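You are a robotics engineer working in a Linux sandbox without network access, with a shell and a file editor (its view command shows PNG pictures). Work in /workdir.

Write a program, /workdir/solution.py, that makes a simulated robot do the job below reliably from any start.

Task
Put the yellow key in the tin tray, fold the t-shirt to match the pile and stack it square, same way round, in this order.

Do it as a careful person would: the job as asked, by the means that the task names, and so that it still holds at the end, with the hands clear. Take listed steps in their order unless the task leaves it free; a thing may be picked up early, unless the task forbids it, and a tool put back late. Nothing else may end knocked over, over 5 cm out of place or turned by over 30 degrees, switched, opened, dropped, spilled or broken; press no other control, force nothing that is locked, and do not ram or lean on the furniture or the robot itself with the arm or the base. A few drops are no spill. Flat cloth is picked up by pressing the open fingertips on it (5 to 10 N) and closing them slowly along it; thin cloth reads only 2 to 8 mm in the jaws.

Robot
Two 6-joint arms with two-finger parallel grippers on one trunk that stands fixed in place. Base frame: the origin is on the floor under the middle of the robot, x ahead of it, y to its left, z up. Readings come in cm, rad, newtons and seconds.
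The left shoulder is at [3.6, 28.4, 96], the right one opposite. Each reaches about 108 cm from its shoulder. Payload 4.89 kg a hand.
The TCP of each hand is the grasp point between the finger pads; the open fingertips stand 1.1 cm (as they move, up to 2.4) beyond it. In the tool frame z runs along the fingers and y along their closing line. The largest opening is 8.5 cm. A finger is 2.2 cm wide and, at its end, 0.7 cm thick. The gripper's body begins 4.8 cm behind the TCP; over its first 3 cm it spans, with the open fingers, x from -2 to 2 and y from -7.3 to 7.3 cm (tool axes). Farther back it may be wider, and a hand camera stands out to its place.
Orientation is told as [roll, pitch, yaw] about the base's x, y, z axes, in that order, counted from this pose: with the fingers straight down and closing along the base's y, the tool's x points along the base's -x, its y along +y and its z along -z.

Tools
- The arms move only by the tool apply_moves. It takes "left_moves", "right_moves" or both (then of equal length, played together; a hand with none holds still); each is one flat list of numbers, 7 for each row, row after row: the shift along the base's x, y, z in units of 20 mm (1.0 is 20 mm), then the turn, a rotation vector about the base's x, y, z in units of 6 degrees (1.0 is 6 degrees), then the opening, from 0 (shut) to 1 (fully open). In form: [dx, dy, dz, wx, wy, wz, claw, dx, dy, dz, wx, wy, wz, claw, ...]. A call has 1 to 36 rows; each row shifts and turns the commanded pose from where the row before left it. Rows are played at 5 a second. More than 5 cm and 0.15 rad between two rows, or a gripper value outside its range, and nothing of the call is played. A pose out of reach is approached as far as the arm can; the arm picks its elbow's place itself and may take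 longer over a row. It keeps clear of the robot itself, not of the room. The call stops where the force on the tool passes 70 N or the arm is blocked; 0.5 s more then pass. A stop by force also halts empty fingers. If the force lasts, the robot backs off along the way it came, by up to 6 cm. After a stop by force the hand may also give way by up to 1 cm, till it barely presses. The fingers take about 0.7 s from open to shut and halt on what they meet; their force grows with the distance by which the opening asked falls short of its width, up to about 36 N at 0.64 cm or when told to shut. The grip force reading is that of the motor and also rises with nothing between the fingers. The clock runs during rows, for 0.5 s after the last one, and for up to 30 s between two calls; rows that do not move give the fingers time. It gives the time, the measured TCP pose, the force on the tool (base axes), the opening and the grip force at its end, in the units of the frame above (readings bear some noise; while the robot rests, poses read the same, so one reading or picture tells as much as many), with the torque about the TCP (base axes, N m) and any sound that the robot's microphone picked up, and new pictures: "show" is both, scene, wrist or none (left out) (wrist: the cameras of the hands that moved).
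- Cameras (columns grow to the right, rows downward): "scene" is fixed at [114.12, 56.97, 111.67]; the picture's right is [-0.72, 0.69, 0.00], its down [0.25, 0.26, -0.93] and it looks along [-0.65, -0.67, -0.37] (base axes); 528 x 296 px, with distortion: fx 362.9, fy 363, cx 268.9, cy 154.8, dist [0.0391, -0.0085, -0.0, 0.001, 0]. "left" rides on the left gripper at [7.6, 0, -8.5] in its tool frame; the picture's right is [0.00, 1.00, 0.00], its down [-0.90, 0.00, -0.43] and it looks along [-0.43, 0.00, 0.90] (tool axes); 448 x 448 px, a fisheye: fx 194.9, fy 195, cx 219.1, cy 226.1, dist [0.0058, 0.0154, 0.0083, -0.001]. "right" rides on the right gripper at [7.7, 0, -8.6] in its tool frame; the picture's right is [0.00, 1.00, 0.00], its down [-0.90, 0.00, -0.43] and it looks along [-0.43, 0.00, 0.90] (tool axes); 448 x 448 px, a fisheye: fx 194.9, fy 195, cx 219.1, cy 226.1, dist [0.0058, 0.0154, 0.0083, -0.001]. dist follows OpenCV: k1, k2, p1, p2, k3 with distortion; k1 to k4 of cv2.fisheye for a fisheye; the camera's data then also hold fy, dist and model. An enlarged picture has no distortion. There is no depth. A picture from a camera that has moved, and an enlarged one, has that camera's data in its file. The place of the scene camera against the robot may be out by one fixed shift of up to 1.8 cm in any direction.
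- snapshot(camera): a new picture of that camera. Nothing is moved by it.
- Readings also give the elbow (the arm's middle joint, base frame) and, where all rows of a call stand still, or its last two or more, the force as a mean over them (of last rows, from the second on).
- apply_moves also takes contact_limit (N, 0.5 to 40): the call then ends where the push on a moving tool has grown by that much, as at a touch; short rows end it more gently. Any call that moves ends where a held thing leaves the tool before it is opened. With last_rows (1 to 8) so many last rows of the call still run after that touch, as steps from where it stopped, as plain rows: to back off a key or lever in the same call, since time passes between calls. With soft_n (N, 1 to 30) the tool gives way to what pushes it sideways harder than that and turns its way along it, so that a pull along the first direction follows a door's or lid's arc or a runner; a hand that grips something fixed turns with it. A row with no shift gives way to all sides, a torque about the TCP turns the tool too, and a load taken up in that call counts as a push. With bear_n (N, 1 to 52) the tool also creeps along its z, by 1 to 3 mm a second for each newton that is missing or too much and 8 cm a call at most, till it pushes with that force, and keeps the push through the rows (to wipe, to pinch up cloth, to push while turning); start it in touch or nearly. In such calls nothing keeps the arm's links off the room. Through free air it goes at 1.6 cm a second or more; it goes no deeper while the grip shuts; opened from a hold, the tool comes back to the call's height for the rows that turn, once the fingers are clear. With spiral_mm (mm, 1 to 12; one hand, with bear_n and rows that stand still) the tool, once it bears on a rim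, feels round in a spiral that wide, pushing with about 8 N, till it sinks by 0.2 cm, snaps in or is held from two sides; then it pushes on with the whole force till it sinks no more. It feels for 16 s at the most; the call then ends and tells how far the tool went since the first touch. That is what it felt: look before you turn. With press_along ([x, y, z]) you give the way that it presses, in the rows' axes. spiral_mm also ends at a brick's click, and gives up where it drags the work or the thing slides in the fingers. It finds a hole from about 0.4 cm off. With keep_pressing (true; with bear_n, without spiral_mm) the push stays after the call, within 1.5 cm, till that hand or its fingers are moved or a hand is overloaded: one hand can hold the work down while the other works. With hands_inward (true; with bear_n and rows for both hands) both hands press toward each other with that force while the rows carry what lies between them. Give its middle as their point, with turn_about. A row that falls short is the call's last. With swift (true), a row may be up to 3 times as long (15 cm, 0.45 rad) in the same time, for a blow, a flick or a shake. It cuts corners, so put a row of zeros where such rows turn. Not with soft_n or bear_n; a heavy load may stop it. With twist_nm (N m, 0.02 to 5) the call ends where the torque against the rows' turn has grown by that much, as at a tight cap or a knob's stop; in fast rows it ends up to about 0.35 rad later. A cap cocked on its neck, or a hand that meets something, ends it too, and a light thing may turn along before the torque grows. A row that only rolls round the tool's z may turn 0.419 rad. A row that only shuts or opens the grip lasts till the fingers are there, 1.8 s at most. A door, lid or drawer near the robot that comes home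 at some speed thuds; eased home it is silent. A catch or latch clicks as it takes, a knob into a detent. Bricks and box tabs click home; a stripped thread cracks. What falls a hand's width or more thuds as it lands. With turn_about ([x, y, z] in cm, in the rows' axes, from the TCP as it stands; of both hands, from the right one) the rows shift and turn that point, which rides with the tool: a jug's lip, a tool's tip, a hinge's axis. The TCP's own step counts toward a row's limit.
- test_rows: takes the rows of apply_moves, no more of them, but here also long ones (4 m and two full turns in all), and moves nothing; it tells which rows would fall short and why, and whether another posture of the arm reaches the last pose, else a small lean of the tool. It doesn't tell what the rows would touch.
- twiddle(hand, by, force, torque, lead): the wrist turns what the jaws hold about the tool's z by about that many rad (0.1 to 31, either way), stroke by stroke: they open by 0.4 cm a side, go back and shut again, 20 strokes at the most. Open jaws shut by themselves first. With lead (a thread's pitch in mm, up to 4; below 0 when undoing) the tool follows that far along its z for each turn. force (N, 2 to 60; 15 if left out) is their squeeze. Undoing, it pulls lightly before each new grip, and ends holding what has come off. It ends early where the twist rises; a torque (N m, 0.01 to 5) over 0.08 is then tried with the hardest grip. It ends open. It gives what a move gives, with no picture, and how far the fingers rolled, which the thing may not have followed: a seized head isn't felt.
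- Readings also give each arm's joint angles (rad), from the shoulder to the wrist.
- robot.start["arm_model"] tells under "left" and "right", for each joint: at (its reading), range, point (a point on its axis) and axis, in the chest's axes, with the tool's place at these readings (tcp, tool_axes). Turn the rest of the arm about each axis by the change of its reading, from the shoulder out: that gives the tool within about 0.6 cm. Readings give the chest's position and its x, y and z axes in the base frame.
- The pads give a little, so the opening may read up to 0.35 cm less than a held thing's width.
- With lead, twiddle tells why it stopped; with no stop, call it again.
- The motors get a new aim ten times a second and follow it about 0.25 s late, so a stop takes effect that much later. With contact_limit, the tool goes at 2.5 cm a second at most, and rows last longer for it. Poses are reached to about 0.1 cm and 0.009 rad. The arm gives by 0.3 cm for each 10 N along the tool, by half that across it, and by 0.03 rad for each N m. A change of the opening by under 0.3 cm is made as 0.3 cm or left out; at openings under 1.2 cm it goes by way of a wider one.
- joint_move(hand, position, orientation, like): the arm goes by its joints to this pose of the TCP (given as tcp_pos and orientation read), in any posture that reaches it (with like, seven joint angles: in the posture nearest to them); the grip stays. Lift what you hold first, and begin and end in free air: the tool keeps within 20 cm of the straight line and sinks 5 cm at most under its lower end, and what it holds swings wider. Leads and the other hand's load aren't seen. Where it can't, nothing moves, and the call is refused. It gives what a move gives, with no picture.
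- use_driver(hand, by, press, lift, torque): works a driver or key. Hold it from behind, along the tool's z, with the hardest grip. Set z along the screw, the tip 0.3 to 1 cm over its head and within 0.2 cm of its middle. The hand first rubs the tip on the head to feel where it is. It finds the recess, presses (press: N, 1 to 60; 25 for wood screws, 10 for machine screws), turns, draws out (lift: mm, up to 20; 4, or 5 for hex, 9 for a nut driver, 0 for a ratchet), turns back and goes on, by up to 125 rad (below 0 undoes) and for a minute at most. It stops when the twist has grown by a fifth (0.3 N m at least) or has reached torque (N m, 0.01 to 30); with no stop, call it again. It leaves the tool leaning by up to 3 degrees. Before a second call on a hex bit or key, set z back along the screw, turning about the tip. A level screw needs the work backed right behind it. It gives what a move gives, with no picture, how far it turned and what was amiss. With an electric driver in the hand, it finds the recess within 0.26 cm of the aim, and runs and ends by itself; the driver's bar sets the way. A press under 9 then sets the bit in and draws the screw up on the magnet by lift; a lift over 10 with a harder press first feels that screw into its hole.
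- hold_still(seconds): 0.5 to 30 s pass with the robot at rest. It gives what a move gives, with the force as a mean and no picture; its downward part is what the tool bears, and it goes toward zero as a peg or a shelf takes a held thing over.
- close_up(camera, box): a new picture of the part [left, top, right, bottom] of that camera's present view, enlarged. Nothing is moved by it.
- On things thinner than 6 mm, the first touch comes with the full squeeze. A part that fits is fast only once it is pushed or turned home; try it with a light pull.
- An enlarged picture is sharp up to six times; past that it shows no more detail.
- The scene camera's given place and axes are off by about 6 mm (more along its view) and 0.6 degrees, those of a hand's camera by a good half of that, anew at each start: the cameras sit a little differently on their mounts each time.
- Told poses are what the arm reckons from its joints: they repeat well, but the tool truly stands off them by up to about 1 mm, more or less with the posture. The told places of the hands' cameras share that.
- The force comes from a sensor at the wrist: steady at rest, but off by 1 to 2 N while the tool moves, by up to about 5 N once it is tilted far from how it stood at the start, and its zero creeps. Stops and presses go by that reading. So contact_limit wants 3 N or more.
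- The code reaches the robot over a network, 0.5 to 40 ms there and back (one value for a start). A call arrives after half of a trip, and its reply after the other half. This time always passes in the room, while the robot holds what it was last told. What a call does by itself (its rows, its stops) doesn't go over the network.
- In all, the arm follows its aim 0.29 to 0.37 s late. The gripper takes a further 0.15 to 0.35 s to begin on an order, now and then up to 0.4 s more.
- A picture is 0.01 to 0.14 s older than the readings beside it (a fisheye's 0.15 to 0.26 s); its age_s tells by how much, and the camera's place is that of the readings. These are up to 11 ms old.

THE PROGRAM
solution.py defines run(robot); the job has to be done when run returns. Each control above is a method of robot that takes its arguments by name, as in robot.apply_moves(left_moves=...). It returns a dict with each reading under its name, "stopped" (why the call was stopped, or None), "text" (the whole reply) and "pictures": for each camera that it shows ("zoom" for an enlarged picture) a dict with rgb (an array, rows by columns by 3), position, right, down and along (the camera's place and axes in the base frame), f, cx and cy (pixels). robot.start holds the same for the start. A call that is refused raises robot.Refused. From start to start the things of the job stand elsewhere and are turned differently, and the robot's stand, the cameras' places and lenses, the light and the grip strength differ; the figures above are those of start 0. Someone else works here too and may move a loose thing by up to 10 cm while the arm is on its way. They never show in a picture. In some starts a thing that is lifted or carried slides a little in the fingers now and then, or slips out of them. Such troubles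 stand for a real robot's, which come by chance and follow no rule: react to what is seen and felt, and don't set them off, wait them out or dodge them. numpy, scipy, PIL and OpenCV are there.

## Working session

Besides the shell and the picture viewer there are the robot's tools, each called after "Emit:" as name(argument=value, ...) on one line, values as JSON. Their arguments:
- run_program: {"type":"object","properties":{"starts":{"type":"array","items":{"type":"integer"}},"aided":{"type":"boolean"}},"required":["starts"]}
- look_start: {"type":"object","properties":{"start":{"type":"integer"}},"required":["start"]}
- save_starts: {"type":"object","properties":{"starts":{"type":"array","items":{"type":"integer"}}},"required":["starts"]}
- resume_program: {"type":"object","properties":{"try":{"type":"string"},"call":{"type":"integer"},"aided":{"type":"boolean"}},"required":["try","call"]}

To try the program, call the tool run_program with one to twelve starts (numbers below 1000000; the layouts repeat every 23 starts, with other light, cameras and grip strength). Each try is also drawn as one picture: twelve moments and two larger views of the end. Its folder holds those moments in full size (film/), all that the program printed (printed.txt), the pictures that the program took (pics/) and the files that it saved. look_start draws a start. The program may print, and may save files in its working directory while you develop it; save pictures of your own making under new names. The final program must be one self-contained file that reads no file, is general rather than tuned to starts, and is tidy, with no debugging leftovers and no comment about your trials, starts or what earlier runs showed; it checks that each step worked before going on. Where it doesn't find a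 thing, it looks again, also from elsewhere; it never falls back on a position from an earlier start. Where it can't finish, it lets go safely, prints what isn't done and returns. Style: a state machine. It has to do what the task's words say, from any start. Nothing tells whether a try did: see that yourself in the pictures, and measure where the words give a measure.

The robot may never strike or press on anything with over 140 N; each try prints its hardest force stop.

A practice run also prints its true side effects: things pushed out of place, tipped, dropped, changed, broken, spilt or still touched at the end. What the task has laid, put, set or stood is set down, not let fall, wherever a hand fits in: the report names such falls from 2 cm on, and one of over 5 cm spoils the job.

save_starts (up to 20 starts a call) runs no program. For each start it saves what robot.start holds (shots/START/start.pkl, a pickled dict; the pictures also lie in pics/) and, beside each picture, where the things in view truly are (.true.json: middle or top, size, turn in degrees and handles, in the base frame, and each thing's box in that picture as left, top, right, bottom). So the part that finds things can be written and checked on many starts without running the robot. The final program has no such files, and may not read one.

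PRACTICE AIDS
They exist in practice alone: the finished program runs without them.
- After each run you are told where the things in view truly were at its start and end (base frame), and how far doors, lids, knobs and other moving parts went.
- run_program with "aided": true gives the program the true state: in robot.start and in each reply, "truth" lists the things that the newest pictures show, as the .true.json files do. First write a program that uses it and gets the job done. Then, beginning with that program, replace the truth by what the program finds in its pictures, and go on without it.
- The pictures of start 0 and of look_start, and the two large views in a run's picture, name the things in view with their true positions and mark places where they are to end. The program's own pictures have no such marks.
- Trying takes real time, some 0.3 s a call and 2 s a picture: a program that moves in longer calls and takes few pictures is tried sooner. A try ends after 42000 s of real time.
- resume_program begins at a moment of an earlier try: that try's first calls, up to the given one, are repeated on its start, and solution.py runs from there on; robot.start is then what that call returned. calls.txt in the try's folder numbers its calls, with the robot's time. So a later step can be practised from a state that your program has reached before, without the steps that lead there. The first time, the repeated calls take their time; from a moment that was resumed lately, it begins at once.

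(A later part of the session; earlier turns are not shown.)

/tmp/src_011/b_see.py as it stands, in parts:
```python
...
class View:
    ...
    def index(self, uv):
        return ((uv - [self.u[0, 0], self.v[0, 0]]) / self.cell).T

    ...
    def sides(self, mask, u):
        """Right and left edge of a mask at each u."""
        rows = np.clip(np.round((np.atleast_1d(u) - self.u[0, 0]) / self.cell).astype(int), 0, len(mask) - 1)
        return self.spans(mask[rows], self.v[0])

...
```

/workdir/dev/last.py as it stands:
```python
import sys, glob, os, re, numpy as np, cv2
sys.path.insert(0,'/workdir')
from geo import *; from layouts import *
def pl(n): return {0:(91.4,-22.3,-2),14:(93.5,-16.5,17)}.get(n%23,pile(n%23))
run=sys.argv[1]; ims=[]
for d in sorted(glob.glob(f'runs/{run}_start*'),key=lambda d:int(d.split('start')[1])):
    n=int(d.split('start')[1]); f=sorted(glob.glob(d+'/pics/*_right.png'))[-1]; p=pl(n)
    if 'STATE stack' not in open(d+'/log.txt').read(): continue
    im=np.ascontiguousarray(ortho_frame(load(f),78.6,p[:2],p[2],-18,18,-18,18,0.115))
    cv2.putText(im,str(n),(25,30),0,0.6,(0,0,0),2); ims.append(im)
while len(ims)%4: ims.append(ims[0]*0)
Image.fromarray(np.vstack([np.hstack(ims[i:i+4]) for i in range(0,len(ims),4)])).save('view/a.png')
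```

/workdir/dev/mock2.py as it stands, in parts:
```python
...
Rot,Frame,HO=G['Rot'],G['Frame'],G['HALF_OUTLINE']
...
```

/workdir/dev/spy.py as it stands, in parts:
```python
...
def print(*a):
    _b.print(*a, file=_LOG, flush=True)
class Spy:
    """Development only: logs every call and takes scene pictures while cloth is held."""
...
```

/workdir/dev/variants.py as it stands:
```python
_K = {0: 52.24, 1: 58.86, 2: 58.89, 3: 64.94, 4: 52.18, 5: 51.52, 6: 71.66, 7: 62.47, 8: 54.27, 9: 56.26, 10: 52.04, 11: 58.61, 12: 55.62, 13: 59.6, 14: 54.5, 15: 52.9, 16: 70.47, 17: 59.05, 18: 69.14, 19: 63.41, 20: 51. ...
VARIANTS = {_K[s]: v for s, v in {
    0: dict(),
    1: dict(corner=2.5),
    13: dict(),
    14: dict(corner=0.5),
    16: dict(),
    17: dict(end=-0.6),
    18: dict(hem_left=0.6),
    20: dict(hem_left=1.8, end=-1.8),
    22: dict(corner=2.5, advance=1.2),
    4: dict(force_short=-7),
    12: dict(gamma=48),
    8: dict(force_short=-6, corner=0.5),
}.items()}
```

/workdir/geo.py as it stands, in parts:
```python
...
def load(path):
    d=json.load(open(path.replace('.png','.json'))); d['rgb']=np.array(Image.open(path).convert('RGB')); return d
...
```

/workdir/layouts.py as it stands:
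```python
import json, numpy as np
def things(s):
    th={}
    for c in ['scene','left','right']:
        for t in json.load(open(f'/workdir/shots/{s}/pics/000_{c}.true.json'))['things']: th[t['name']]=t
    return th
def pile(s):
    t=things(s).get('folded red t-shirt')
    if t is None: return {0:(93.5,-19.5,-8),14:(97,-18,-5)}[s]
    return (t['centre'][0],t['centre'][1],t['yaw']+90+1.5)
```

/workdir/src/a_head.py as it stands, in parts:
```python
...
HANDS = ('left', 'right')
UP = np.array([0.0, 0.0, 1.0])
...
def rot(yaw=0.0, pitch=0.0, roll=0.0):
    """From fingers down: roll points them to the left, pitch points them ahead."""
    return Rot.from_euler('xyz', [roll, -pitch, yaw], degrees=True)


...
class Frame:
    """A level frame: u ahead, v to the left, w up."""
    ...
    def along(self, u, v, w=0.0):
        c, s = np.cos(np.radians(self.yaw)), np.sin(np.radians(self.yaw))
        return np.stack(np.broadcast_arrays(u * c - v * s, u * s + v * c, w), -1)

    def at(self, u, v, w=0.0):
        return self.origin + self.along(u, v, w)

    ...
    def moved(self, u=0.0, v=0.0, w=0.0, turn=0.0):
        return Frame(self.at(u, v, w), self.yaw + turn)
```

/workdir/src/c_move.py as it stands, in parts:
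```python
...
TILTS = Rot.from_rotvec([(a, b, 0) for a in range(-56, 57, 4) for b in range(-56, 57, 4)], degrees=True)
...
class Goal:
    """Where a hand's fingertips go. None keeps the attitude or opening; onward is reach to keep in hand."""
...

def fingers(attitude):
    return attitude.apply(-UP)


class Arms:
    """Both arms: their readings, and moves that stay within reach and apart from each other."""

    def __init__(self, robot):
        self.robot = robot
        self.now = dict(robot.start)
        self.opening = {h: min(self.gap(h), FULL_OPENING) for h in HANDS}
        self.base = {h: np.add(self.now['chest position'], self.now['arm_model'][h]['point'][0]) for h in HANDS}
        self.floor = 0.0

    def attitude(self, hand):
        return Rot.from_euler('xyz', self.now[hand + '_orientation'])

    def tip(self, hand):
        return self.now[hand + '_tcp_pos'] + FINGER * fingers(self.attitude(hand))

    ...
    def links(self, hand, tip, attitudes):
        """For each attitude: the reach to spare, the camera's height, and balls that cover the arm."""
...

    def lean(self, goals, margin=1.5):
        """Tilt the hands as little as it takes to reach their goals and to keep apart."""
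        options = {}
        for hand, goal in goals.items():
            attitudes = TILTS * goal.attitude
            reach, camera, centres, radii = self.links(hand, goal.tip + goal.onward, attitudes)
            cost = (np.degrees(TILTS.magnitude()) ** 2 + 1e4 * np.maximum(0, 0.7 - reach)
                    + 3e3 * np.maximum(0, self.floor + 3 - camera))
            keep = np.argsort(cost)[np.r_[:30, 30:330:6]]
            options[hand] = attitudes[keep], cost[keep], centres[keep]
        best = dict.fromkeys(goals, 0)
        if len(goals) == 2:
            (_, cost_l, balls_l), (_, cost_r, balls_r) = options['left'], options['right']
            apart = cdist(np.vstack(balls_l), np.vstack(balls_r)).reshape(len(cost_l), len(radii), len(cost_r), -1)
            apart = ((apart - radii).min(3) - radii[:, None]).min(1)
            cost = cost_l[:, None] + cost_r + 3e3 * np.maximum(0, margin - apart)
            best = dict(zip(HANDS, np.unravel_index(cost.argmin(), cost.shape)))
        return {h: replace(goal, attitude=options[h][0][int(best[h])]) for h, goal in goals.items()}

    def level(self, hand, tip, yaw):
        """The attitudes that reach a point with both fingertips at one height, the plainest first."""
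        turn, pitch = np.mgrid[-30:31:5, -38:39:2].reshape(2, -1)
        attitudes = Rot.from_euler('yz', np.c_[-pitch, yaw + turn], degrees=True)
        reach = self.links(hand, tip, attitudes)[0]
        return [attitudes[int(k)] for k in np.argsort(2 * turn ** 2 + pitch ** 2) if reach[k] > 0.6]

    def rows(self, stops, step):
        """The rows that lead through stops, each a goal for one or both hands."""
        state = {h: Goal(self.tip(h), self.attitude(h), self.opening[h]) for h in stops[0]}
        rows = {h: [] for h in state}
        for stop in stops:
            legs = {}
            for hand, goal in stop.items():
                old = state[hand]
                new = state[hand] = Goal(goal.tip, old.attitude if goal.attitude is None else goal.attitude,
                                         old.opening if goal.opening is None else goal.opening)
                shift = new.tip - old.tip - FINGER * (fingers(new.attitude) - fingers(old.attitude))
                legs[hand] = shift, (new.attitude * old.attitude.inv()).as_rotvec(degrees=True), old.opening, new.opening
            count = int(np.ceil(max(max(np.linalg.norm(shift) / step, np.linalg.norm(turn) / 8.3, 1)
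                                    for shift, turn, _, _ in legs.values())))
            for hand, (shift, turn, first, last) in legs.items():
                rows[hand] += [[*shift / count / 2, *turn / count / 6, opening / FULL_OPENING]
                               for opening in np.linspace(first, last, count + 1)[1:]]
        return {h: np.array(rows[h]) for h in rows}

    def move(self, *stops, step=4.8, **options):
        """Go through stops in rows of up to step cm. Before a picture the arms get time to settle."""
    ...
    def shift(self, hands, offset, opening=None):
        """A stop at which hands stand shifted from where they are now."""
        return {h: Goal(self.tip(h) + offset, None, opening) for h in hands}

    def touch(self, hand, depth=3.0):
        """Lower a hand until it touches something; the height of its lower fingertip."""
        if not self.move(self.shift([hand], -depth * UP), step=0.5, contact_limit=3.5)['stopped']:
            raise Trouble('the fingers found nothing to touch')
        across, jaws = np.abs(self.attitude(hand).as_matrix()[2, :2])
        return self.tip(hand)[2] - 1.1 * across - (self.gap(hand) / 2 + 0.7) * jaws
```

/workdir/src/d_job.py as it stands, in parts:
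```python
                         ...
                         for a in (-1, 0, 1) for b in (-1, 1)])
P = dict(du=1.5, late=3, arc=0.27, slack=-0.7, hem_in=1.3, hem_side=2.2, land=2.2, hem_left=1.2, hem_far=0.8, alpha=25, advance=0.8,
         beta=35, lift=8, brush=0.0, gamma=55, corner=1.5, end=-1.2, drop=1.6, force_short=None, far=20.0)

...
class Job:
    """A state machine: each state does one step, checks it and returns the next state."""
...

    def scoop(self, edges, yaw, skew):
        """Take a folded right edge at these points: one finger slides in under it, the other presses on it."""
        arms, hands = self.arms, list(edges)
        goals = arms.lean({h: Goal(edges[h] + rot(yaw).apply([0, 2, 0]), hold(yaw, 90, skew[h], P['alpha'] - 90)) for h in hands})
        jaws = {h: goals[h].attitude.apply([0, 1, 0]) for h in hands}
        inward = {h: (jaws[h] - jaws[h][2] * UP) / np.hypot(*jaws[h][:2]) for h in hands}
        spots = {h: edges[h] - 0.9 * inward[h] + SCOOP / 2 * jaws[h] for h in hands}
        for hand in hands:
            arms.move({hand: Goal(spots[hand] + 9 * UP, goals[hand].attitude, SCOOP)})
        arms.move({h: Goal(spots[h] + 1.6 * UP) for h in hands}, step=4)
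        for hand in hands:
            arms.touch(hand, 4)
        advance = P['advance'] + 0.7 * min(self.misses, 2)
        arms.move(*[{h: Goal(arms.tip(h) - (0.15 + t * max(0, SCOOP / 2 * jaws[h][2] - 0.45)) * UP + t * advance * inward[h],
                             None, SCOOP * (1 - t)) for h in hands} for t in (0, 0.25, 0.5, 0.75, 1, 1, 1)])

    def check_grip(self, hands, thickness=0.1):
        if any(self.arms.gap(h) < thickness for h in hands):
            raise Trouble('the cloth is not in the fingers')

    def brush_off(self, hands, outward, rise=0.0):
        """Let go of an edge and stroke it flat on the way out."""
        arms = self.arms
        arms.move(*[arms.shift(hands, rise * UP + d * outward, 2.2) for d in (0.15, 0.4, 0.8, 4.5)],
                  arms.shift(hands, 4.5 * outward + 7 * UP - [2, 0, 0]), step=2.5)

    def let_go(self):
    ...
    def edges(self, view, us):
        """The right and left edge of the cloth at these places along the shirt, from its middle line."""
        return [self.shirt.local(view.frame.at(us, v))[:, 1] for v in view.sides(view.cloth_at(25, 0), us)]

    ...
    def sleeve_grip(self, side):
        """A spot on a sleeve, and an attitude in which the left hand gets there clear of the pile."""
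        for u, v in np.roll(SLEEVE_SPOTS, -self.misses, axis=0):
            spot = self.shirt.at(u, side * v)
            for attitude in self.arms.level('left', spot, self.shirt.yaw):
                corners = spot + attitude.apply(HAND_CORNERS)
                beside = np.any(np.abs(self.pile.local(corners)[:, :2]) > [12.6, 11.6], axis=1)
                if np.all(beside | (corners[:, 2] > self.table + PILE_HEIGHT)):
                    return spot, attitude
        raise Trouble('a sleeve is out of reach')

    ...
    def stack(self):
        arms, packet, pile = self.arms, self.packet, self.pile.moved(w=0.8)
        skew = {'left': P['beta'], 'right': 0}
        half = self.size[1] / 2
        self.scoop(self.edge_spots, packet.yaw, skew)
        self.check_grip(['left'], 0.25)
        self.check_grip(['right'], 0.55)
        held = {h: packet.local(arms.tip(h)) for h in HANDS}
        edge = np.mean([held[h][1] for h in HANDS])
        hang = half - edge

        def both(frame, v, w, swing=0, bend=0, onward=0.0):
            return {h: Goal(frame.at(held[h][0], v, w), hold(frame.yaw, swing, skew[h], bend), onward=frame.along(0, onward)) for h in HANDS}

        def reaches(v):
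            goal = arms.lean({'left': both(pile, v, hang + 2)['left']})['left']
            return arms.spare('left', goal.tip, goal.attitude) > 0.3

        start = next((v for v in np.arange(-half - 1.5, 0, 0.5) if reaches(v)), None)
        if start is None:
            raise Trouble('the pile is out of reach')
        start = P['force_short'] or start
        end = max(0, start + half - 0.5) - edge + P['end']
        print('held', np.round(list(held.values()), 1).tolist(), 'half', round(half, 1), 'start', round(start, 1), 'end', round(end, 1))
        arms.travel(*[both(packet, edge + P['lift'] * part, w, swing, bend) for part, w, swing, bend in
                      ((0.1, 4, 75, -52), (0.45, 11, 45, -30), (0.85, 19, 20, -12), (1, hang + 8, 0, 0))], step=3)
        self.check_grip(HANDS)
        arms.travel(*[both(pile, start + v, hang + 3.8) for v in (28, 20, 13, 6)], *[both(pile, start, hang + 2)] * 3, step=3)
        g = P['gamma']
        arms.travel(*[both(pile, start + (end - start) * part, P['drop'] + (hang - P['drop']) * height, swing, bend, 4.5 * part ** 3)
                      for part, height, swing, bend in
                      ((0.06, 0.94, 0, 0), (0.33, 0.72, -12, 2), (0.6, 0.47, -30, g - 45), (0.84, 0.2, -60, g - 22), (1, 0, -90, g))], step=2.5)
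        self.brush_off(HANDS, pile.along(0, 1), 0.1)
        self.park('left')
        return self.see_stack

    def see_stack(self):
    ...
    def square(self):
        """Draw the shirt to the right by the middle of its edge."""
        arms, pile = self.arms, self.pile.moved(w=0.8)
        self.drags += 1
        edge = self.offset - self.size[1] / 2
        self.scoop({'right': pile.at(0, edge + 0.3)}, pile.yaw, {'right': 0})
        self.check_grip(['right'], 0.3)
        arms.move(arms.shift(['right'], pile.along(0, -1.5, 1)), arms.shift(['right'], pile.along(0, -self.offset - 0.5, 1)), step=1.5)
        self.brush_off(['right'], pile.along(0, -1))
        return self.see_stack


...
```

```bash
cd /workdir; python3 - <<'E'
import re
p='src/c_move.py'; s=open(p).read()
s=s.replace('''def fingers(attitude):
    return attitude.apply(-UP)
''','''def fingers(attitude):
    return attitude.apply(-UP)


def tilted(attitude):
    """Attitudes that lean from this one to all sides."""
    return TILTS * attitude


def level(attitude):
    """Attitudes near this one that keep the fingertips' heights as they are, the plainest first."""
    turn, pitch = np.mgrid[-30:31:5, -40:41:2].reshape(2, -1)
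    order = np.argsort(2 * turn ** 2 + pitch ** 2)
    return Rot.from_euler('z', turn[order, None], degrees=True) * attitude * Rot.from_euler('y', pitch[order, None], degrees=True)
''')
s=s.replace('''    def lean(self, goals, margin=1.5):''','''    def lean(self, goals, margin=1.5, choices=tilted):''')
s=s.replace('''            attitudes = TILTS * goal.attitude
''','''            attitudes = choices(goal.attitude)
''')
s=s.replace('''np.degrees(TILTS.magnitude()) ** 2''','''np.degrees((attitudes * goal.attitude.inv()).magnitude()) ** 2''')
a=s.index('    def level(self'); b=s.index('    def rows(self')
s=s[:a]+'''    def reaching(self, hand, tip, yaw):
        """The attitudes that reach a point with both fingertips at one height, the plainest first."""
        attitudes = level(rot(yaw))
        return [attitudes[int(k)] for k in np.flatnonzero(self.links(hand, tip, attitudes)[0] > 0.6)]

'''+s[b:]
open(p,'w').write(s)
p='src/d_job.py'; s=open(p).read()
s=s.replace('arms.level(','arms.reaching(')
a=s.index('    def scoop(self'); b=s.index('    def check_grip')
s=s[:a]+'''    def scoop(self, edges, yaws):
        """Take a folded right edge at these points: one finger pins the cloth, the other sweeps the edge up to it."""
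        arms, hands = self.arms, list(edges)
        wide = P['depth'] + 0.8

        def tilt(gap):
            return np.degrees(np.arcsin(P['dh'] / (max(gap, 0.8) + 0.7)))

        goals = arms.lean({h: Goal(edges[h] + rot(yaws[h]).apply([0, 2.5, 0]), rot(yaws[h], roll=tilt(wide))) for h in hands}, choices=level)
        jaws = {h: goals[h].attitude.apply([0, 1, 0]) for h in hands}
        spots = {h: edges[h] + (wide / 2 - 0.8) * jaws[h] for h in hands}
        for hand in hands:
            arms.move({hand: Goal(spots[hand] + 9 * UP, goals[hand].attitude, wide)})
        arms.move({h: Goal(spots[h] + 2 * UP) for h in hands}, step=4)
        for hand in hands:
            arms.touch(hand, 4)
        pins = {h: arms.tip(h) + wide / 2 * jaws[h] - P['press'] * UP for h in hands}

        def sweep(hand, gap, opening):
            roll = Rot.from_rotvec(np.cross(jaws[hand], UP) * (tilt(gap) - tilt(wide)), degrees=True)
            longer = 0.0235 * ((wide - 1.2) ** 2 - (gap - 1.2) ** 2)
            give = P['give'] * (1 - gap / wide) * (jaws[hand] - jaws[hand][2] * UP)
            return Goal(pins[hand] - max(gap, 0.6) / 2 * roll.apply(jaws[hand]) + longer * UP - give, roll * goals[hand].attitude, opening)

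        gaps = np.r_[wide, np.linspace(wide, 0, 7), 0, 0]
        arms.move(*[{h: sweep(h, gap, opening) for h in hands} for gap, opening in zip(gaps, gaps[1:])])

'''+s[b:]
s=s.replace('''        arms.move(*[arms.shift(hands, rise * UP + d * outward, 2.2) for d in (0.15, 0.4, 0.8, 4.5)],
                  arms.shift(hands, 4.5 * outward + 7 * UP - [2, 0, 0]), step=2.5)
''','''        arms.move(*[arms.shift(hands, rise * UP + d * outward, 2.2) for d in (0.15, 0.4, 0.8, 4.5)], step=2.5)
        arms.move(arms.shift(hands, 7 * UP - [2, 0, 0]))
''')
s=s.replace('''        self.scoop(self.edge_spots, packet.yaw, skew)
        self.check_grip(['left'], 0.25)
        self.check_grip(['right'], 0.55)
''','''        self.scoop(self.edge_spots, {h: packet.yaw - skew[h] for h in HANDS})
        self.check_grip(HANDS, 0.25)
''')
s=s.replace("self.scoop({'right': pile.at(0, edge + 0.3)}, pile.yaw, {'right': 0})","self.scoop({'right': pile.at(0, edge + 0.3)}, {'right': pile.yaw})")
s=s.replace("self.brush_off(HANDS, pile.along(0, 1), 0.1)","self.brush_off(HANDS, pile.along(0, 1.2), 0.1)")
s=s.replace("hem_left=1.2, hem_far=0.8, alpha=25, advance=0.8,","hem_left=0.6, hem_far=0.8, depth=3.6, dh=0.7, press=0.25, give=0.0,")
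s=s.replace("corner=1.5, end=-1.2, drop=1.6, force_short=None, far=20.0","corner=1.0, end=-0.5, drop=1.6, force_short=None, far=20.2")
s=s.replace("end = max(0, start + half - 0.5) - edge + P['end']","end = max(0, start + half + 0.5) - edge + P['end']")
open(p,'w').write(s)
E
cat > dev/exp.py <<'E'

_run2 = run
def run(robot):
    if robot.start['time'] < 1: return _run2(robot)
    global _LOG
    _LOG = open('log.txt', 'w')
    r = Spy(robot); r.start = dict(robot.start)
    r.start.setdefault('arm_model', {h: {'point': [[6, y, 0]]} for h, y in (('left', 42), ('right', -42))})
    job = Job(r); job.table = job.arms.floor = 74.1; job.edge = 50
    try: experiment(job, job.arms)
    except Exception: print(_tb.format_exc()); _b.print('CRASH')
E
cat > dev/x1.py <<'E'
def experiment(job, arms):
    job.pile = Frame(np.array([93.3, -27.4, 77.4]), 5.5); job.size = (24.3, 21.2)
    pile = job.pile.moved(w=0.8)
    print('STATE look'); job.see_stack()
    print('STATE slide')
    spot = pile.at(0, -1.3)
    att = arms.lean({'right': Goal(spot, rot(pile.yaw + 90))}, choices=level)['right'].attitude
    arms.move({'right': Goal(spot + 9 * UP, att, 8.5)}, {'right': Goal(spot + 2.5 * UP)})
    print(arms.touch('right', 5))
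    arms.move(arms.shift(['right'], -0.2 * UP))
    arms.move(arms.shift(['right'], pile.along(0, -4.8)), step=0.8, show='both')
    arms.move(arms.shift(['right'], 6 * UP))
    print('STATE look'); job.see_stack()
E
cat > build.sh <<'E'
cd /workdir; cat src/a_head.py src/b_see.py src/c_move.py src/d_job.py > solution.py
if [ "$1" = dev ]; then cat dev/spy.py dev/variants.py >> solution.py; fi
if [ -n "$2" ]; then cat dev/exp.py dev/$2.py >> solution.py; fi
E
python3 - <<'E'
s=open('/workdir/dev/variants.py').read().split('\n')[0]
s+='''
VARIANTS = {_K[s]: v for s, v in {
    0: dict(),
    1: dict(depth=2.8),
    13: dict(depth=4.4),
    14: dict(),
    16: dict(),
    17: dict(give=1.0),
    18: dict(dh=0.5),
    20: dict(dh=0.9),
    22: dict(depth=2.8, give=0.8),
    4: dict(depth=4.4, give=1.5),
    12: dict(press=0.1),
    8: dict(),
}.items()}

'''
open('/workdir/dev/variants.py','w').write(s)
E
sh build.sh dev; python3 dev/mock2.py q 0 8 13 14 16 17 20; python3 -c "
import pickle; print(pickle.load(open('shots/17/start.pkl','rb'))['arm_model']['left']['point'][0])"; sh build.sh dev x1
```

```text
0 t 111 {'reachl': (0.0, 35), 'cam': (1.9, 25), 'j6': (85.1, 49), 'x': (35.5, 57), 'reachr': (0.7, 83), 'apart': (1.1, 89)} ['[ 37.3 -26.    0. ] [ -0. -40.  -6.]', '[37.3 26.   0. ] [0. 0. 4.]', 'start -12.0 end 6.5'] packet [71. 21.  4.]
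8 t 111 {'reachl': (0.2, 35), 'cam': (5.5, 27), 'j6': (58.8, 57), 'x': (36.0, 57), 'reachr': (0.0, 55), 'apart': (1.8, 75)} ['[ 37.3 -26.    0. ] [  0. -20.  -4.]', '[37.3 26.   0. ] [  0. -16.   1.]', 'start -12.0 end 6.6'] packet [72. 34.  1.]
13 t 113 {'reachl': (0.4, 84), 'cam': (3.8, 40), 'j6': (58.3, 49), 'x': (40.6, 58), 'reachr': (0.7, 94), 'apart': (1.0, 90)} ['[ 37.3 -26.    0. ] [  0. -26. -14.]', '[37.3 26.   0. ] [ -0. -32.  -9.]', 'start -7.9 end 8.9'] packet [76. 24.  3.]
14 t 112 {'reachl': (0.3, 21), 'cam': (2.7, 78), 'j6': (58.5, 48), 'x': (41.1, 57), 'reachr': (-1.3, 108), 'apart': (0.5, 90)} ['[ 37.3 -26.    0. ] [  0. -22. -12.]', '[37.3 26.   0. ] [ -0. -28.  -2.]', 'start -12.0 end 5.9'] packet [77. 34.  1.]
16 t 110 {'reachl': (0.0, 21), 'cam': (9.1, 76), 'j6': (80.3, 48), 'x': (30.3, 56), 'reachr': (0.9, 62), 'apart': (1.1, 87)} ['[ 37.3 -26.    0. ] [-0. -6.  1.]', '[37.3 26.   0. ] [0. 0. 1.]', 'start -12.0 end 5.8'] packet [66. 21.  1.]
17 t 111 {'reachl': (0.5, 21), 'cam': (6.0, 25), 'j6': (75.8, 48), 'x': (30.9, 56), 'reachr': (0.6, 92), 'apart': (0.1, 88)} ['[ 37.3 -26.    0. ] [  0. -22.  -4.]', '[37.3 26.   0. ] [ 0.  0. -4.]', 'start -6.0 end 11.7'] packet [66. 19.  1.]
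20 t 114 {'reachl': (0.3, 28), 'cam': (2.8, 26), 'j6': (72.7, 2), 'x': (34.6, 58), 'reachr': (0.7, 94), 'apart': (1.9, 79)} ['[ 37.3 -26.    0. ] [ -0. -36.   5.]', '[37.3 26.   0. ] [ 0.  0. 10.]', 'start -12.0 end 6.7'] packet [71. 23. 10.]
[6.0, 42.0, 0.0]
```

Emit:
resume_program(try="013_start17", call=61)

```text
start 17: the program ran to its end; ended at 149 s after 7 calls; force stops 0; side effects: none; picture: runs/014_start17/film.png
truly, at the start (base frame, cm): yellow key middle [67.9, -19.0, 74.9], turned 48.0 degrees; key tray top [60.0, -32.0, 74.4], turned -90.0 degrees; red t-shirt middle [83.6, 19.0, 74.2], its own corners (two of the hem, then the upper outer ends) [[56.3, 2.8, 74.2], [59.1, 39.1, 74.3], [98.3, 45.4, 74.3], [94.2, -9.3, 74.3]], the middle of its top edge [105.9, 17.3, 74.2], 100% lying open; tin tray middle [60.0, -32.0, 75.1], turned -90.0 degrees; folded red t-shirt middle [93.7, -27.3, 77.1], turned -84.0 degrees; folded red t-shirt middle [94.0, -27.7, 75.0], turned -87.0 degrees
truly, at the end (base frame, cm): yellow key middle [59.9, -32.0, 75.3], turned -1.0 degrees; key tray top [60.0, -32.0, 74.4], turned -90.0 degrees; red t-shirt middle [93.3, -23.1, 79.4], its own corners (two of the hem, then the upper outer ends) [[104.0, -15.9, 78.2], [101.6, -19.1, 78.3], [93.1, -23.2, 79.5], [98.2, -27.9, 79.5]], the middle of its top edge [105.5, -23.5, 78.2], 24% lying open; folded red t-shirt middle [93.7, -27.3, 77.1], turned -84.0 degrees; folded red t-shirt middle [94.0, -27.7, 75.0], turned -87.0 degrees; switch carton middle [67.0, 77.0, 74.9], turned -96.0 degrees
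```

Emit:
run_program(starts=[0,1,4,8,12,13,14,16,17,18,20,22])

```text
start 0: the program ran to its end; ended at 122 s after 56 calls; force stops 0; side effects: none; picture: runs/015_start0/film.png
truly, at the start (base frame, cm): yellow key middle [67.5, -15.9, 74.9], turned 66.0 degrees; key tray top [65.0, -27.0, 74.4], turned -90.0 degrees; red t-shirt middle [88.1, 22.0, 74.2], its own corners (two of the hem, then the upper outer ends) [[63.5, 2.0, 74.2], [60.9, 38.3, 74.3], [98.8, 50.3, 74.3], [102.8, -4.4, 74.3]], the middle of its top edge [110.4, 23.7, 74.2], 100% lying open; tin tray middle [65.0, -27.0, 75.1], turned -90.0 degrees
truly, at the end (base frame, cm): yellow key middle [65.0, -26.9, 75.3], turned -5.0 degrees; key tray top [65.0, -27.0, 74.4], turned -90.0 degrees; red t-shirt middle [90.7, -22.3, 80.0], its own corners (two of the hem, then the upper outer ends) [[102.6, -21.1, 79.3], [100.3, -16.4, 78.3], [93.5, -18.7, 79.2], [93.9, -28.1, 80.3]], the middle of its top edge [102.6, -26.5, 79.0], 21% lying open; folded red t-shirt middle [91.4, -22.3, 77.1], turned -92.0 degrees; folded red t-shirt middle [91.1, -23.4, 75.0], turned -95.0 degrees; tin tray middle [65.0, -27.0, 75.1], turned -90.0 degrees

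start 1: the program ran to its end; ended at 140 s after 67 calls; force stops 0; side effects: none; picture: runs/015_start1/film.png
truly, at the start (base frame, cm): yellow key middle [58.7, -4.5, 74.9], turned 12.0 degrees; key tray top [60.0, -22.0, 74.4], turned -90.0 degrees; red t-shirt middle [86.5, 21.0, 74.2], its own corners (two of the hem, then the upper outer ends) [[60.3, 3.1, 74.2], [60.8, 39.6, 74.3], [99.6, 48.2, 74.3], [98.8, -6.7, 74.3]], the middle of its top edge [108.9, 20.7, 74.2], 100% lying open; tin tray middle [60.0, -22.0, 75.1], turned -90.0 degrees; folded red t-shirt middle [84.7, -17.7, 77.1], turned -80.0 degrees; folded red t-shirt middle [85.0, -17.9, 75.0], turned -83.0 degrees
truly, at the end (base frame, cm): yellow key middle [60.0, -22.2, 75.3], turned -2.0 degrees; key tray top [60.0, -22.0, 74.4], turned -90.0 degrees; red t-shirt middle [84.0, -17.6, 79.9], its own corners (two of the hem, then the upper outer ends) [[95.8, -16.2, 79.4], [91.6, -12.4, 79.1], [85.3, -14.3, 79.1], [89.5, -24.2, 79.7]], the middle of its top edge [96.5, -17.8, 78.6], 21% lying open; folded red t-shirt middle [84.7, -17.7, 77.1], turned -80.0 degrees; folded red t-shirt middle [85.0, -17.9, 75.0], turned -83.0 degrees; tin tray middle [60.0, -22.0, 75.1], turned -90.0 degrees

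start 4: the program ran to its end; ended at 118 s after 56 calls; force stops 0; side effects: none; picture: runs/015_start4/film.png
truly, at the start (base frame, cm): yellow key middle [49.8, -9.5, 74.9], turned -152.0 degrees; key tray top [55.0, -27.0, 74.4], turned -90.0 degrees; red t-shirt middle [78.4, 20.3, 74.2], its own corners (two of the hem, then the upper outer ends) [[50.5, 5.2, 74.2], [54.7, 41.4, 74.2], [94.2, 46.1, 74.3], [87.8, -8.5, 74.3]], the middle of its top edge [100.6, 17.7, 74.2], 100% lying open; tin tray middle [55.0, -27.0, 75.1], turned -90.0 degrees; folded red t-shirt middle [86.2, -23.1, 77.1], turned -107.0 degrees; folded red t-shirt middle [85.8, -23.9, 75.0], turned -110.0 degrees
truly, at the end (base frame, cm): yellow key middle [54.7, -27.3, 75.3], turned 180.0 degrees; key tray top [55.0, -27.0, 74.4], turned -90.0 degrees; red t-shirt middle [85.6, -22.0, 79.5], its own corners (two of the hem, then the upper outer ends) [[98.1, -18.5, 78.8], [95.7, -27.3, 78.3], [86.2, -23.4, 79.4], [87.9, -27.9, 79.5]], the middle of its top edge [97.0, -26.4, 79.5], 26% lying open; folded red t-shirt middle [86.2, -23.1, 77.1], turned -107.0 degrees; folded red t-shirt middle [85.8, -23.9, 75.0], turned -110.0 degrees; switch carton middle [62.0, 82.0, 74.9], turned -96.0 degrees; tin tray middle [55.0, -27.0, 75.1], turned -90.0 degrees

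start 8: the program ran to its end; ended at 121 s after 56 calls; force stops 0; side effects: none; picture: runs/015_start8/film.png
truly, at the start (base frame, cm): yellow key middle [69.5, 9.0, 74.9], turned 40.0 degrees; key tray top [65.0, -12.0, 74.4], turned -90.0 degrees; red t-shirt middle [90.3, 34.3, 74.2], its own corners (two of the hem, then the upper outer ends) [[63.1, 18.0, 74.2], [65.7, 54.4, 74.3], [105.0, 60.8, 74.3], [100.9, 6.0, 74.3]], the middle of its top edge [112.6, 32.7, 74.2], 100% lying open; tin tray middle [65.0, -12.0, 75.1], turned -90.0 degrees; folded red t-shirt middle [89.7, -9.4, 77.1], turned -106.0 degrees; folded red t-shirt middle [89.3, -10.3, 75.0], turned -108.0 degrees
truly, at the end (base frame, cm): yellow key middle [64.4, -12.0, 75.3], turned 0.0 degrees; key tray top [65.0, -12.0, 74.4], turned -90.0 degrees; red t-shirt middle [88.9, -8.0, 79.5], its own corners (two of the hem, then the upper outer ends) [[102.3, -8.0, 78.0], [99.8, -12.1, 78.3], [92.1, -0.5, 78.2], [91.7, -13.5, 79.6]], the middle of its top edge [100.0, -12.2, 79.3], 25% lying open; folded red t-shirt middle [89.7, -9.4, 77.1], turned -106.0 degrees; folded red t-shirt middle [89.3, -10.3, 75.0], turned -108.0 degrees; tin tray middle [65.0, -12.0, 75.1], turned -90.0 degrees

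start 12: the program ran to its end; ended at 119 s after 56 calls; force stops 0; side effects: none; picture: runs/015_start12/film.png
truly, at the start (base frame, cm): yellow key middle [57.2, 2.5, 74.9], turned -94.0 degrees; key tray top [60.0, -17.0, 74.4], turned -90.0 degrees; red t-shirt middle [80.7, 34.6, 74.2], its own corners (two of the hem, then the upper outer ends) [[54.8, 16.3, 74.2], [54.7, 52.7, 74.3], [93.3, 62.1, 74.3], [93.5, 7.2, 74.3]], the middle of its top edge [103.1, 34.7, 74.2], 100% lying open; tin tray middle [60.0, -17.0, 75.1], turned -90.0 degrees; folded red t-shirt middle [87.0, -17.1, 77.1], turned -80.0 degrees; folded red t-shirt middle [87.3, -17.2, 75.0], turned -83.0 degrees
truly, at the end (base frame, cm): yellow key middle [60.2, -17.0, 75.3], turned -179.0 degrees; key tray top [60.0, -17.0, 74.4], turned -90.0 degrees; red t-shirt middle [85.6, -16.9, 79.5], its own corners (two of the hem, then the upper outer ends) [[96.8, -8.7, 78.8], [98.4, -17.0, 78.4], [86.4, -18.1, 78.9], [90.0, -22.0, 79.5]], the middle of its top edge [97.1, -16.5, 79.7], 24% lying open; folded red t-shirt middle [87.0, -17.1, 77.1], turned -80.0 degrees; folded red t-shirt middle [87.3, -17.2, 75.0], turned -83.0 degrees; tin tray middle [60.0, -17.0, 75.1], turned -90.0 degrees

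start 13: the program ran to its end; ended at 136 s after 64 calls; force stops 0; side effects: none; picture: runs/015_start13/film.png
truly, at the start (base frame, cm): yellow key middle [74.3, -2.8, 74.9], turned -87.0 degrees; key tray top [70.0, -27.0, 74.4], turned -90.0 degrees; red t-shirt middle [93.1, 25.1, 74.2], its own corners (two of the hem, then the upper outer ends) [[63.5, 13.7, 74.2], [72.3, 49.0, 74.3], [112.0, 48.6, 74.3], [98.7, -4.6, 74.3]], the middle of its top edge [114.8, 19.6, 74.2], 100% lying open; tin tray middle [70.0, -27.0, 75.1], turned -90.0 degrees; folded red t-shirt middle [92.1, -30.3, 77.1], turned -98.0 degrees; folded red t-shirt middle [91.7, -31.8, 75.0], turned -101.0 degrees
truly, at the end (base frame, cm): yellow key middle [69.8, -26.9, 75.3], turned 2.0 degrees; key tray top [70.0, -27.0, 74.4], turned -90.0 degrees; red t-shirt middle [91.4, -28.0, 79.3], its own corners (two of the hem, then the upper outer ends) [[105.2, -21.2, 76.8], [103.2, -31.1, 78.3], [90.6, -30.6, 78.9], [93.8, -32.7, 79.4]], the middle of its top edge [101.7, -32.3, 79.2], 26% lying open; folded red t-shirt middle [92.1, -30.3, 77.1], turned -98.0 degrees; folded red t-shirt middle [91.7, -31.8, 75.0], turned -101.0 degrees; tin tray middle [70.0, -27.0, 75.1], turned -90.0 degrees

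start 14: the program ran to its end; ended at 167 s after 79 calls; force stops 0; side effects: none; picture: runs/015_start14/film.png
truly, at the start (base frame, cm): yellow key middle [67.3, -0.2, 74.9], turned 131.0 degrees; key tray top [70.0, -17.0, 74.4], turned -90.0 degrees; red t-shirt middle [93.3, 34.6, 74.2], its own corners (two of the hem, then the upper outer ends) [[65.2, 19.8, 74.2], [69.9, 56.0, 74.3], [109.4, 60.2, 74.3], [102.4, 5.7, 74.3]], the middle of its top edge [115.5, 31.7, 74.2], 100% lying open; tin tray middle [70.0, -17.0, 75.1], turned -90.0 degrees
truly, at the end (base frame, cm): yellow key middle [70.1, -17.1, 75.3], turned 179.0 degrees; key tray top [70.0, -17.0, 74.4], turned -90.0 degrees; red t-shirt middle [93.2, -17.4, 79.9], its own corners (two of the hem, then the upper outer ends) [[104.2, -13.3, 79.2], [101.1, -11.8, 78.3], [97.2, -16.7, 79.9], [98.6, -21.0, 80.0]], the middle of its top edge [104.9, -15.8, 79.0], 23% lying open; folded red t-shirt middle [93.5, -16.5, 77.1], turned -73.0 degrees; folded red t-shirt middle [93.7, -16.7, 75.0], turned -76.0 degrees; tin tray middle [70.0, -17.0, 75.1], turned -90.0 degrees

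start 16: the program ran to its end; ended at 123 s after 59 calls; force stops 0; side effects: none; picture: runs/015_start16/film.png
truly, at the start (base frame, cm): yellow key middle [54.5, -4.2, 74.9], turned 170.0 degrees; key tray top [55.0, -27.0, 74.4], turned -90.0 degrees; red t-shirt middle [76.1, 20.8, 74.2], its own corners (two of the hem, then the upper outer ends) [[50.3, 2.3, 74.2], [50.0, 38.8, 74.3], [88.5, 48.4, 74.3], [89.1, -6.5, 74.3]], the middle of its top edge [98.5, 21.0, 74.2], 100% lying open; tin tray middle [55.0, -27.0, 75.1], turned -90.0 degrees; folded red t-shirt middle [80.1, -27.6, 77.1], turned -76.0 degrees; folded red t-shirt middle [80.3, -27.7, 75.0], turned -79.0 degrees
truly, at the end (base frame, cm): yellow key middle [55.0, -26.9, 75.3], turned -180.0 degrees; key tray top [55.0, -27.0, 74.4], turned -90.0 degrees; red t-shirt middle [80.2, -28.3, 79.6], its own corners (two of the hem, then the upper outer ends) [[88.8, -19.0, 78.8], [91.6, -25.8, 78.3], [83.2, -30.7, 79.4], [85.7, -32.2, 79.5]], the middle of its top edge [92.5, -27.4, 78.9], 25% lying open; folded red t-shirt middle [80.1, -27.6, 77.1], turned -76.0 degrees; folded red t-shirt middle [80.3, -27.7, 75.0], turned -79.0 degrees; tin tray middle [55.0, -27.0, 75.1], turned -90.0 degrees; switch carton middle [62.0, 82.0, 74.9], turned -96.0 degrees

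start 17: the program ran to its end; ended at 133 s after 64 calls; force stops 0; side effects: none; picture: runs/015_start17/film.png
truly, at the start (base frame, cm): yellow key middle [67.9, -19.0, 74.9], turned 48.0 degrees; key tray top [60.0, -32.0, 74.4], turned -90.0 degrees; red t-shirt middle [83.6, 19.0, 74.2], its own corners (two of the hem, then the upper outer ends) [[56.3, 2.8, 74.2], [59.1, 39.1, 74.3], [98.3, 45.4, 74.3], [94.2, -9.3, 74.3]], the middle of its top edge [105.9, 17.3, 74.2], 100% lying open; tin tray middle [60.0, -32.0, 75.1], turned -90.0 degrees; folded red t-shirt middle [93.7, -27.3, 77.1], turned -84.0 degrees; folded red t-shirt middle [94.0, -27.7, 75.0], turned -87.0 degrees
truly, at the end (base frame, cm): yellow key middle [60.1, -32.1, 75.3], turned 2.0 degrees; key tray top [60.0, -32.0, 74.4], turned -90.0 degrees; red t-shirt middle [92.6, -26.2, 79.4], its own corners (two of the hem, then the upper outer ends) [[102.5, -15.1, 78.4], [102.9, -24.9, 78.3], [93.1, -28.8, 79.3], [97.1, -30.3, 79.4]], the middle of its top edge [105.0, -27.9, 78.6], 27% lying open; folded red t-shirt middle [93.7, -27.3, 77.1], turned -84.0 degrees; folded red t-shirt middle [94.0, -27.7, 75.0], turned -87.0 degrees

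start 18: the program ran to its end; ended at 119 s after 56 calls; force stops 0; side effects: none; picture: runs/015_start18/film.png
truly, at the start (base frame, cm): yellow key middle [60.3, -18.5, 74.9], turned 97.0 degrees; key tray top [59.6, -29.1, 74.4], turned -141.0 degrees; red t-shirt middle [79.0, 18.0, 74.2], its own corners (two of the hem, then the upper outer ends) [[54.3, -1.8, 74.2], [51.9, 34.6, 74.3], [89.9, 46.2, 74.3], [93.4, -8.5, 74.3]], the middle of its top edge [101.4, 19.5, 74.2], 100% lying open; tin tray middle [59.6, -29.1, 75.1], turned -141.0 degrees; folded red t-shirt middle [90.1, -29.8, 77.1], turned -91.0 degrees; folded red t-shirt middle [89.8, -30.8, 75.0], turned -94.0 degrees
truly, at the end (base frame, cm): yellow key middle [59.7, -28.8, 75.3], turned 128.0 degrees; key tray top [59.6, -29.1, 74.4], turned -141.0 degrees; red t-shirt middle [89.2, -27.6, 79.6], its own corners (two of the hem, then the upper outer ends) [[101.3, -21.1, 78.8], [99.8, -25.1, 78.3], [90.8, -28.0, 79.7], [93.2, -33.0, 79.5]], the middle of its top edge [101.1, -29.9, 79.5], 24% lying open; folded red t-shirt middle [90.1, -29.8, 77.1], turned -91.0 degrees; folded red t-shirt middle [89.8, -30.8, 75.0], turned -94.0 degrees; switch carton middle [67.0, 77.0, 74.9], turned -96.0 degrees; tin tray middle [59.6, -29.1, 75.1], turned -141.0 degrees

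start 20: the program ran to its end; ended at 120 s after 56 calls; force stops 0; side effects: none; picture: runs/015_start20/film.png
truly, at the start (base frame, cm): yellow key middle [60.3, -4.4, 74.9], turned 10.0 degrees; key tray top [65.0, -27.0, 74.4], turned -90.0 degrees; red t-shirt middle [86.3, 26.0, 74.2], its own corners (two of the hem, then the upper outer ends) [[63.9, 3.5, 74.2], [57.5, 39.4, 74.3], [94.0, 55.3, 74.3], [103.6, 1.2, 74.3]], the middle of its top edge [108.3, 30.0, 74.2], 100% lying open; tin tray middle [65.0, -27.0, 75.1], turned -90.0 degrees; folded red t-shirt middle [88.0, -24.8, 77.1], turned -114.0 degrees; folded red t-shirt middle [87.5, -25.1, 75.0], turned -117.0 degrees
truly, at the end (base frame, cm): yellow key middle [65.0, -26.9, 75.3], turned -2.0 degrees; key tray top [65.0, -27.0, 74.4], turned -90.0 degrees; red t-shirt middle [87.5, -24.4, 80.0], its own corners (two of the hem, then the upper outer ends) [[98.5, -27.8, 79.0], [97.9, -24.4, 78.3], [91.5, -24.1, 79.5], [87.9, -30.3, 79.9]], the middle of its top edge [97.1, -32.0, 78.8], 22% lying open; folded red t-shirt middle [88.0, -24.8, 77.1], turned -114.0 degrees; folded red t-shirt middle [87.5, -25.1, 75.0], turned -117.0 degrees; tin tray middle [65.0, -27.0, 75.1], turned -90.0 degrees
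truly, parts that move: flat card box inner wall turns from 90 (shut) to 0 (open) degrees: -0 at the start, -0 to -0 on the way, -0 at the end

start 22: the program ran to its end; ended at 161 s after 77 calls; force stops 0; side effects: none; picture: runs/015_start22/film.png
truly, at the start (base frame, cm): yellow key middle [57.2, -12.0, 74.9], turned -127.0 degrees; key tray top [55.0, -27.0, 74.4], turned -90.0 degrees; red t-shirt middle [80.1, 23.1, 74.2], its own corners (two of the hem, then the upper outer ends) [[55.7, 2.7, 74.2], [52.7, 39.1, 74.3], [90.5, 51.5, 74.3], [95.0, -3.2, 74.3]], the middle of its top edge [102.4, 24.9, 74.2], 100% lying open; tin tray middle [55.0, -27.0, 75.1], turned -90.0 degrees; folded red t-shirt middle [82.1, -27.7, 77.1], turned -77.0 degrees; folded red t-shirt middle [82.3, -27.8, 75.0], turned -80.0 degrees
truly, at the end (base frame, cm): yellow key middle [55.1, -27.0, 75.3], turned -180.0 degrees; key tray top [55.0, -27.0, 74.4], turned -90.0 degrees; red t-shirt middle [80.9, -27.8, 79.3], its own corners (two of the hem, then the upper outer ends) [[89.3, -17.5, 78.8], [92.6, -27.6, 78.3], [83.9, -31.5, 79.1], [85.7, -31.5, 80.0]], the middle of its top edge [92.8, -25.2, 78.8], 28% lying open; folded red t-shirt middle [82.1, -27.7, 77.1], turned -77.0 degrees; folded red t-shirt middle [82.3, -27.8, 75.0], turned -80.0 degrees; tin tray middle [55.0, -27.0, 75.1], turned -90.0 degrees
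```

```bash
cd /workdir; cat > dev/sum.sh <<'E'
run=$1; for d in $(ls -d runs/${run}_start* | sort -t t -k3 -n); do echo "== ${d#*start}"; grep -v '^  #' $d/log.txt | tail -n +2 | grep -v '^STATE' | grep -v '^share\|^spot\|^right edge\|^far' | sed 's/Frame(origin=array//g; s/np.float64//g' | sed -E 's/([0-9]+\.[0-9])[0-9]+/\1/g; s/ +/ /g; s/ pile .*//; s/, /,/g' | tr '\n' ';' | cut -c1-${2:-600}; echo; done
E
sh dev/sum.sh 015; python3 dev/stage.py 015 packet view/b.png; python3 dev/last.py 015; grep -v PIC runs/014_start17/log.txt | cut -c1-140; grep PIC runs/014_start17/log.txt | cut -c1-140
```

```text
== 0
edges [-11.5 -11.8 -12.1 -12.5 -13.3 -13.6] [7.5 7.2 7. 6.7 6.5 6.4];packet ([71.4,18.6,74.0 ]),yaw=(3.9)) [23.2 20.6];held [[-8.7,-7.5,0.8],[8.5,-6.7,0.5]] half 10.3 start -11.8 end 6.6;offset -4.0 outline [[-11.2,11.4],[-9.0,9.2]];

== 1
edges [-9. -9.3 -9.2 -9.5 -9.8 -9.8] [ 9.6 9.9 10.2 10.5 10.8 11. ];packet ([65.1,21.1,74.1 ]),yaw=(-1.6)) [24.4 20.8];TROUBLE the cloth is not in the fingers;packet ([65.1,21.0,74.1 ]),yaw=(0.8)) [24.4 20.2];held [[-9.8,-7.9,0.5],[7.9,-7.3,0.4]] half 10.1 start -11.6 end 7.1;offset -2.1 outline [[-11.4,11.4],[-9.2,9.2]];

== 4
edges [ -9.4 -9.5 -9.6 -9.7 -10.3 -10.4] [11. 10.9 10.8 10.9 11.1 11.2];packet ([65.0 ,19.5,74.1]),yaw=(0.9)) [24.2 21.4];held [[-9.6,-8.8,0.5],[8.0,-8.3,0.6]] half 10.7 start -12.2 end 8.1;offset 0.0 outline [[-12.0,11.8],[-9.2,10.4]];

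== 8
edges [-14.5 -13.6 -12.9 -12. -11.7 -11.5] [ 5.9 6.7 7.7 8.8 9.6 10.1];packet ([70.6 ,35.0,73.9 ]),yaw=(0.2)) [23.4 21.6];held [[-8.9,-8.2,0.7],[8.0,-7.5,0.8]] half 10.8 start -12.3 end 7.3;offset -0.0 outline [[-11.8,11.0],[-8.8,10.4]];

== 12
edges [-10. -10.2 -10.1 -10.1 -10.6 -10.6] [10. 10.2 10.3 10.9 11.2 11.4];packet ([65.5,35.0,74.1 ]),yaw=(1.8)) [24.1 21.8];held [[-9.1,-8.3,0.6],[8.2,-7.7,0.6]] half 10.9 start -12.4 end 7.5;offset -0.8 outline [[-12.4,11.0],[-9.2,9.8]];

== 13
edges [ -9.4 -9.6 -9.5 -9.4 -9.7 -10. ] [12. 11.6 11.7 11.6 11.9 12. ];packet ([76.9,24.6,74.0 ]),yaw=(1.4)) [24.9 22.6];held [[-9.0,-8.5,0.7],[7.5,-7.2,0.9]] half 11.3 start -9.3 end 9.8;offset 2.7 outline [[-11.4,10.8],[-8.8,12.2]];offset 0.8 outline [[-11.2,11.0],[-8.8,11.2]];

== 14
TROUBLE the key is not in the fingers;TROUBLE the key is not in the fingers;TROUBLE the key is not in the fingers;edges [ -9.9 -10.1 -10. -10.2 -10.5 -10.8] [10.7 10.7 10.6 10.8 10.9 11. ];packet ([75.7,33.5,74.0 ]),yaw=(1.7)) [24.6 21.8];held [[-9.4,-8.2,0.7],[7.4,-7.7,0.9]] half 10.9 start -11.9 end 7.5;offset -2.5 outline [[-11.4,11.4],[-9.0,9.0]];

== 16
edges [-10.3 -10.3 -10. -10. -10.3 -10.4] [10.5 10.5 10.4 10.6 10.7 10.8];packet ([65.2,19.8,74.0 ]),yaw=(1.6)) [24.8 21.8];held [[-9.5,-8.8,0.6],[7.8,-7.8,0.7]] half 10.9 start -12.4 end 7.8;offset -2.4 outline [[-10.6,11.8],[-9.2,9.0]];

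== 17
edges [ -9.7 -9.7 -9.7 -9.7 -10.2 -10.3] [10.5 10.5 10.7 10.9 10.9 11.1];packet ([65.3,19.5,74.1 ]),yaw=(1.2)) [24.4 21.4];held [[-9.8,-9.1,0.5],[8.0,-8.6,0.7]] half 10.7 start -7.2 end 12.3;offset 4.7 outline [[-12.0,11.0],[-9.2,12.8]];offset -1.4 outline [[-11.6,11.4],[-9.2,11.8]];

== 18
edges [-13.6 -13.1 -12.4 -11.7 -11.6 -11.3] [6. 6.7 7.6 8.3 8.8 9.2];packet ([66.4,17.0,74.0]),yaw=(4.5)) [23.6 21.2];held [[-8.8,-8.3,0.7],[8.5,-7.5,0.7]] half 10.6 start -9.1 end 9.4;offset 0.3 outline [[-11.8,11.6],[-9.2,11.4]];

== 20
edges [-10.7 -10.7 -10.6 -10.5 -10.9 -11.1] [8.7 8.6 8.7 8.8 9.3 9.1];packet ([69.9,20.8,74.0]),yaw=(12.4)) [25.2 21. ];held [[-9.6,-8.1,0.7],[7.6,-7.1,0.6]] half 10.5 start -12.0 end 7.1;offset -3.2 outline [[-11.2,11.4],[-9.0,9.0]];

== 22
edges [-10.9 -10.9 -10.7 -10.7 -10.9 -11.1] [ 9.9 9.9 10.1 10.5 10.7 10.9];packet ([65.0,20.5,74.0]),yaw=(5.1)) [24.8 22.8];TROUBLE the cloth is not in the fingers;packet ([64.7,20.0,74.0]),yaw=(7.5)) [25.2 22.4];TROUBLE the cloth is not in the fingers;packet ([64.5,20.5,74.0]),yaw=(8.1)) [24.8 22.2];held [[-10.3,-9.6,0.5],[7.8,-9.2,0.6]] half 11.1 start -12.6 end 8.9;offset -0.5 outline [[-11.6,11.2],[-9.6,10.8]];

STATE look
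offset 4.1 outline [[-10.8, 12.4], [-9.2, 13.0]]
STATE slide
  #2 t=138.2 real=25 r [93.4, -28.7, 83.0] o=[0, 0, 95] f=[0.3, -0.4, 0.3] gap=8.53 gf=0.1   
  #3 t=140.3 real=99 r [93.5, -28.7, 80.3] o=[0, 0, 95] f=[-0.6, 0.0, 3.2] gap=8.56 gf=0.4 STOP stopped in row 8 (right hand): the force on 
77.97004470663843
  #4 t=141.2 real=44 r [93.5, -28.7, 80.3] o=[0, 0, 95] f=[-0.9, 0.0, 4.2] gap=8.56 gf=1.0   
  #6 t=145.0 real=38 r [94.0, -33.5, 86.0] o=[0, 0, 95] f=[-0.2, 0.1, -0.4] gap=8.53 gf=0.1   
STATE look
offset 1.8 outline [[-10.6, 12.4], [-9.2, 12.4]]
  #1 t=134.6 real=10 r [98.2, -27.8, 100.4] o=[0, -14, 0] f=[1.0, 0.7, -0.5] gap=8.53 gf=0.0   PIC
  #5 t=143.9 real=114 r [93.9, -33.5, 80.1] o=[0, 0, 95] f=[0.2, 0.2, 0.3] gap=8.53 gf=0.1   PIC
  #7 t=148.7 real=26 r [98.2, -27.9, 100.3] o=[0, -14, 0] f=[1.3, 0.3, -0.5] gap=8.53 gf=0.0   PIC
```

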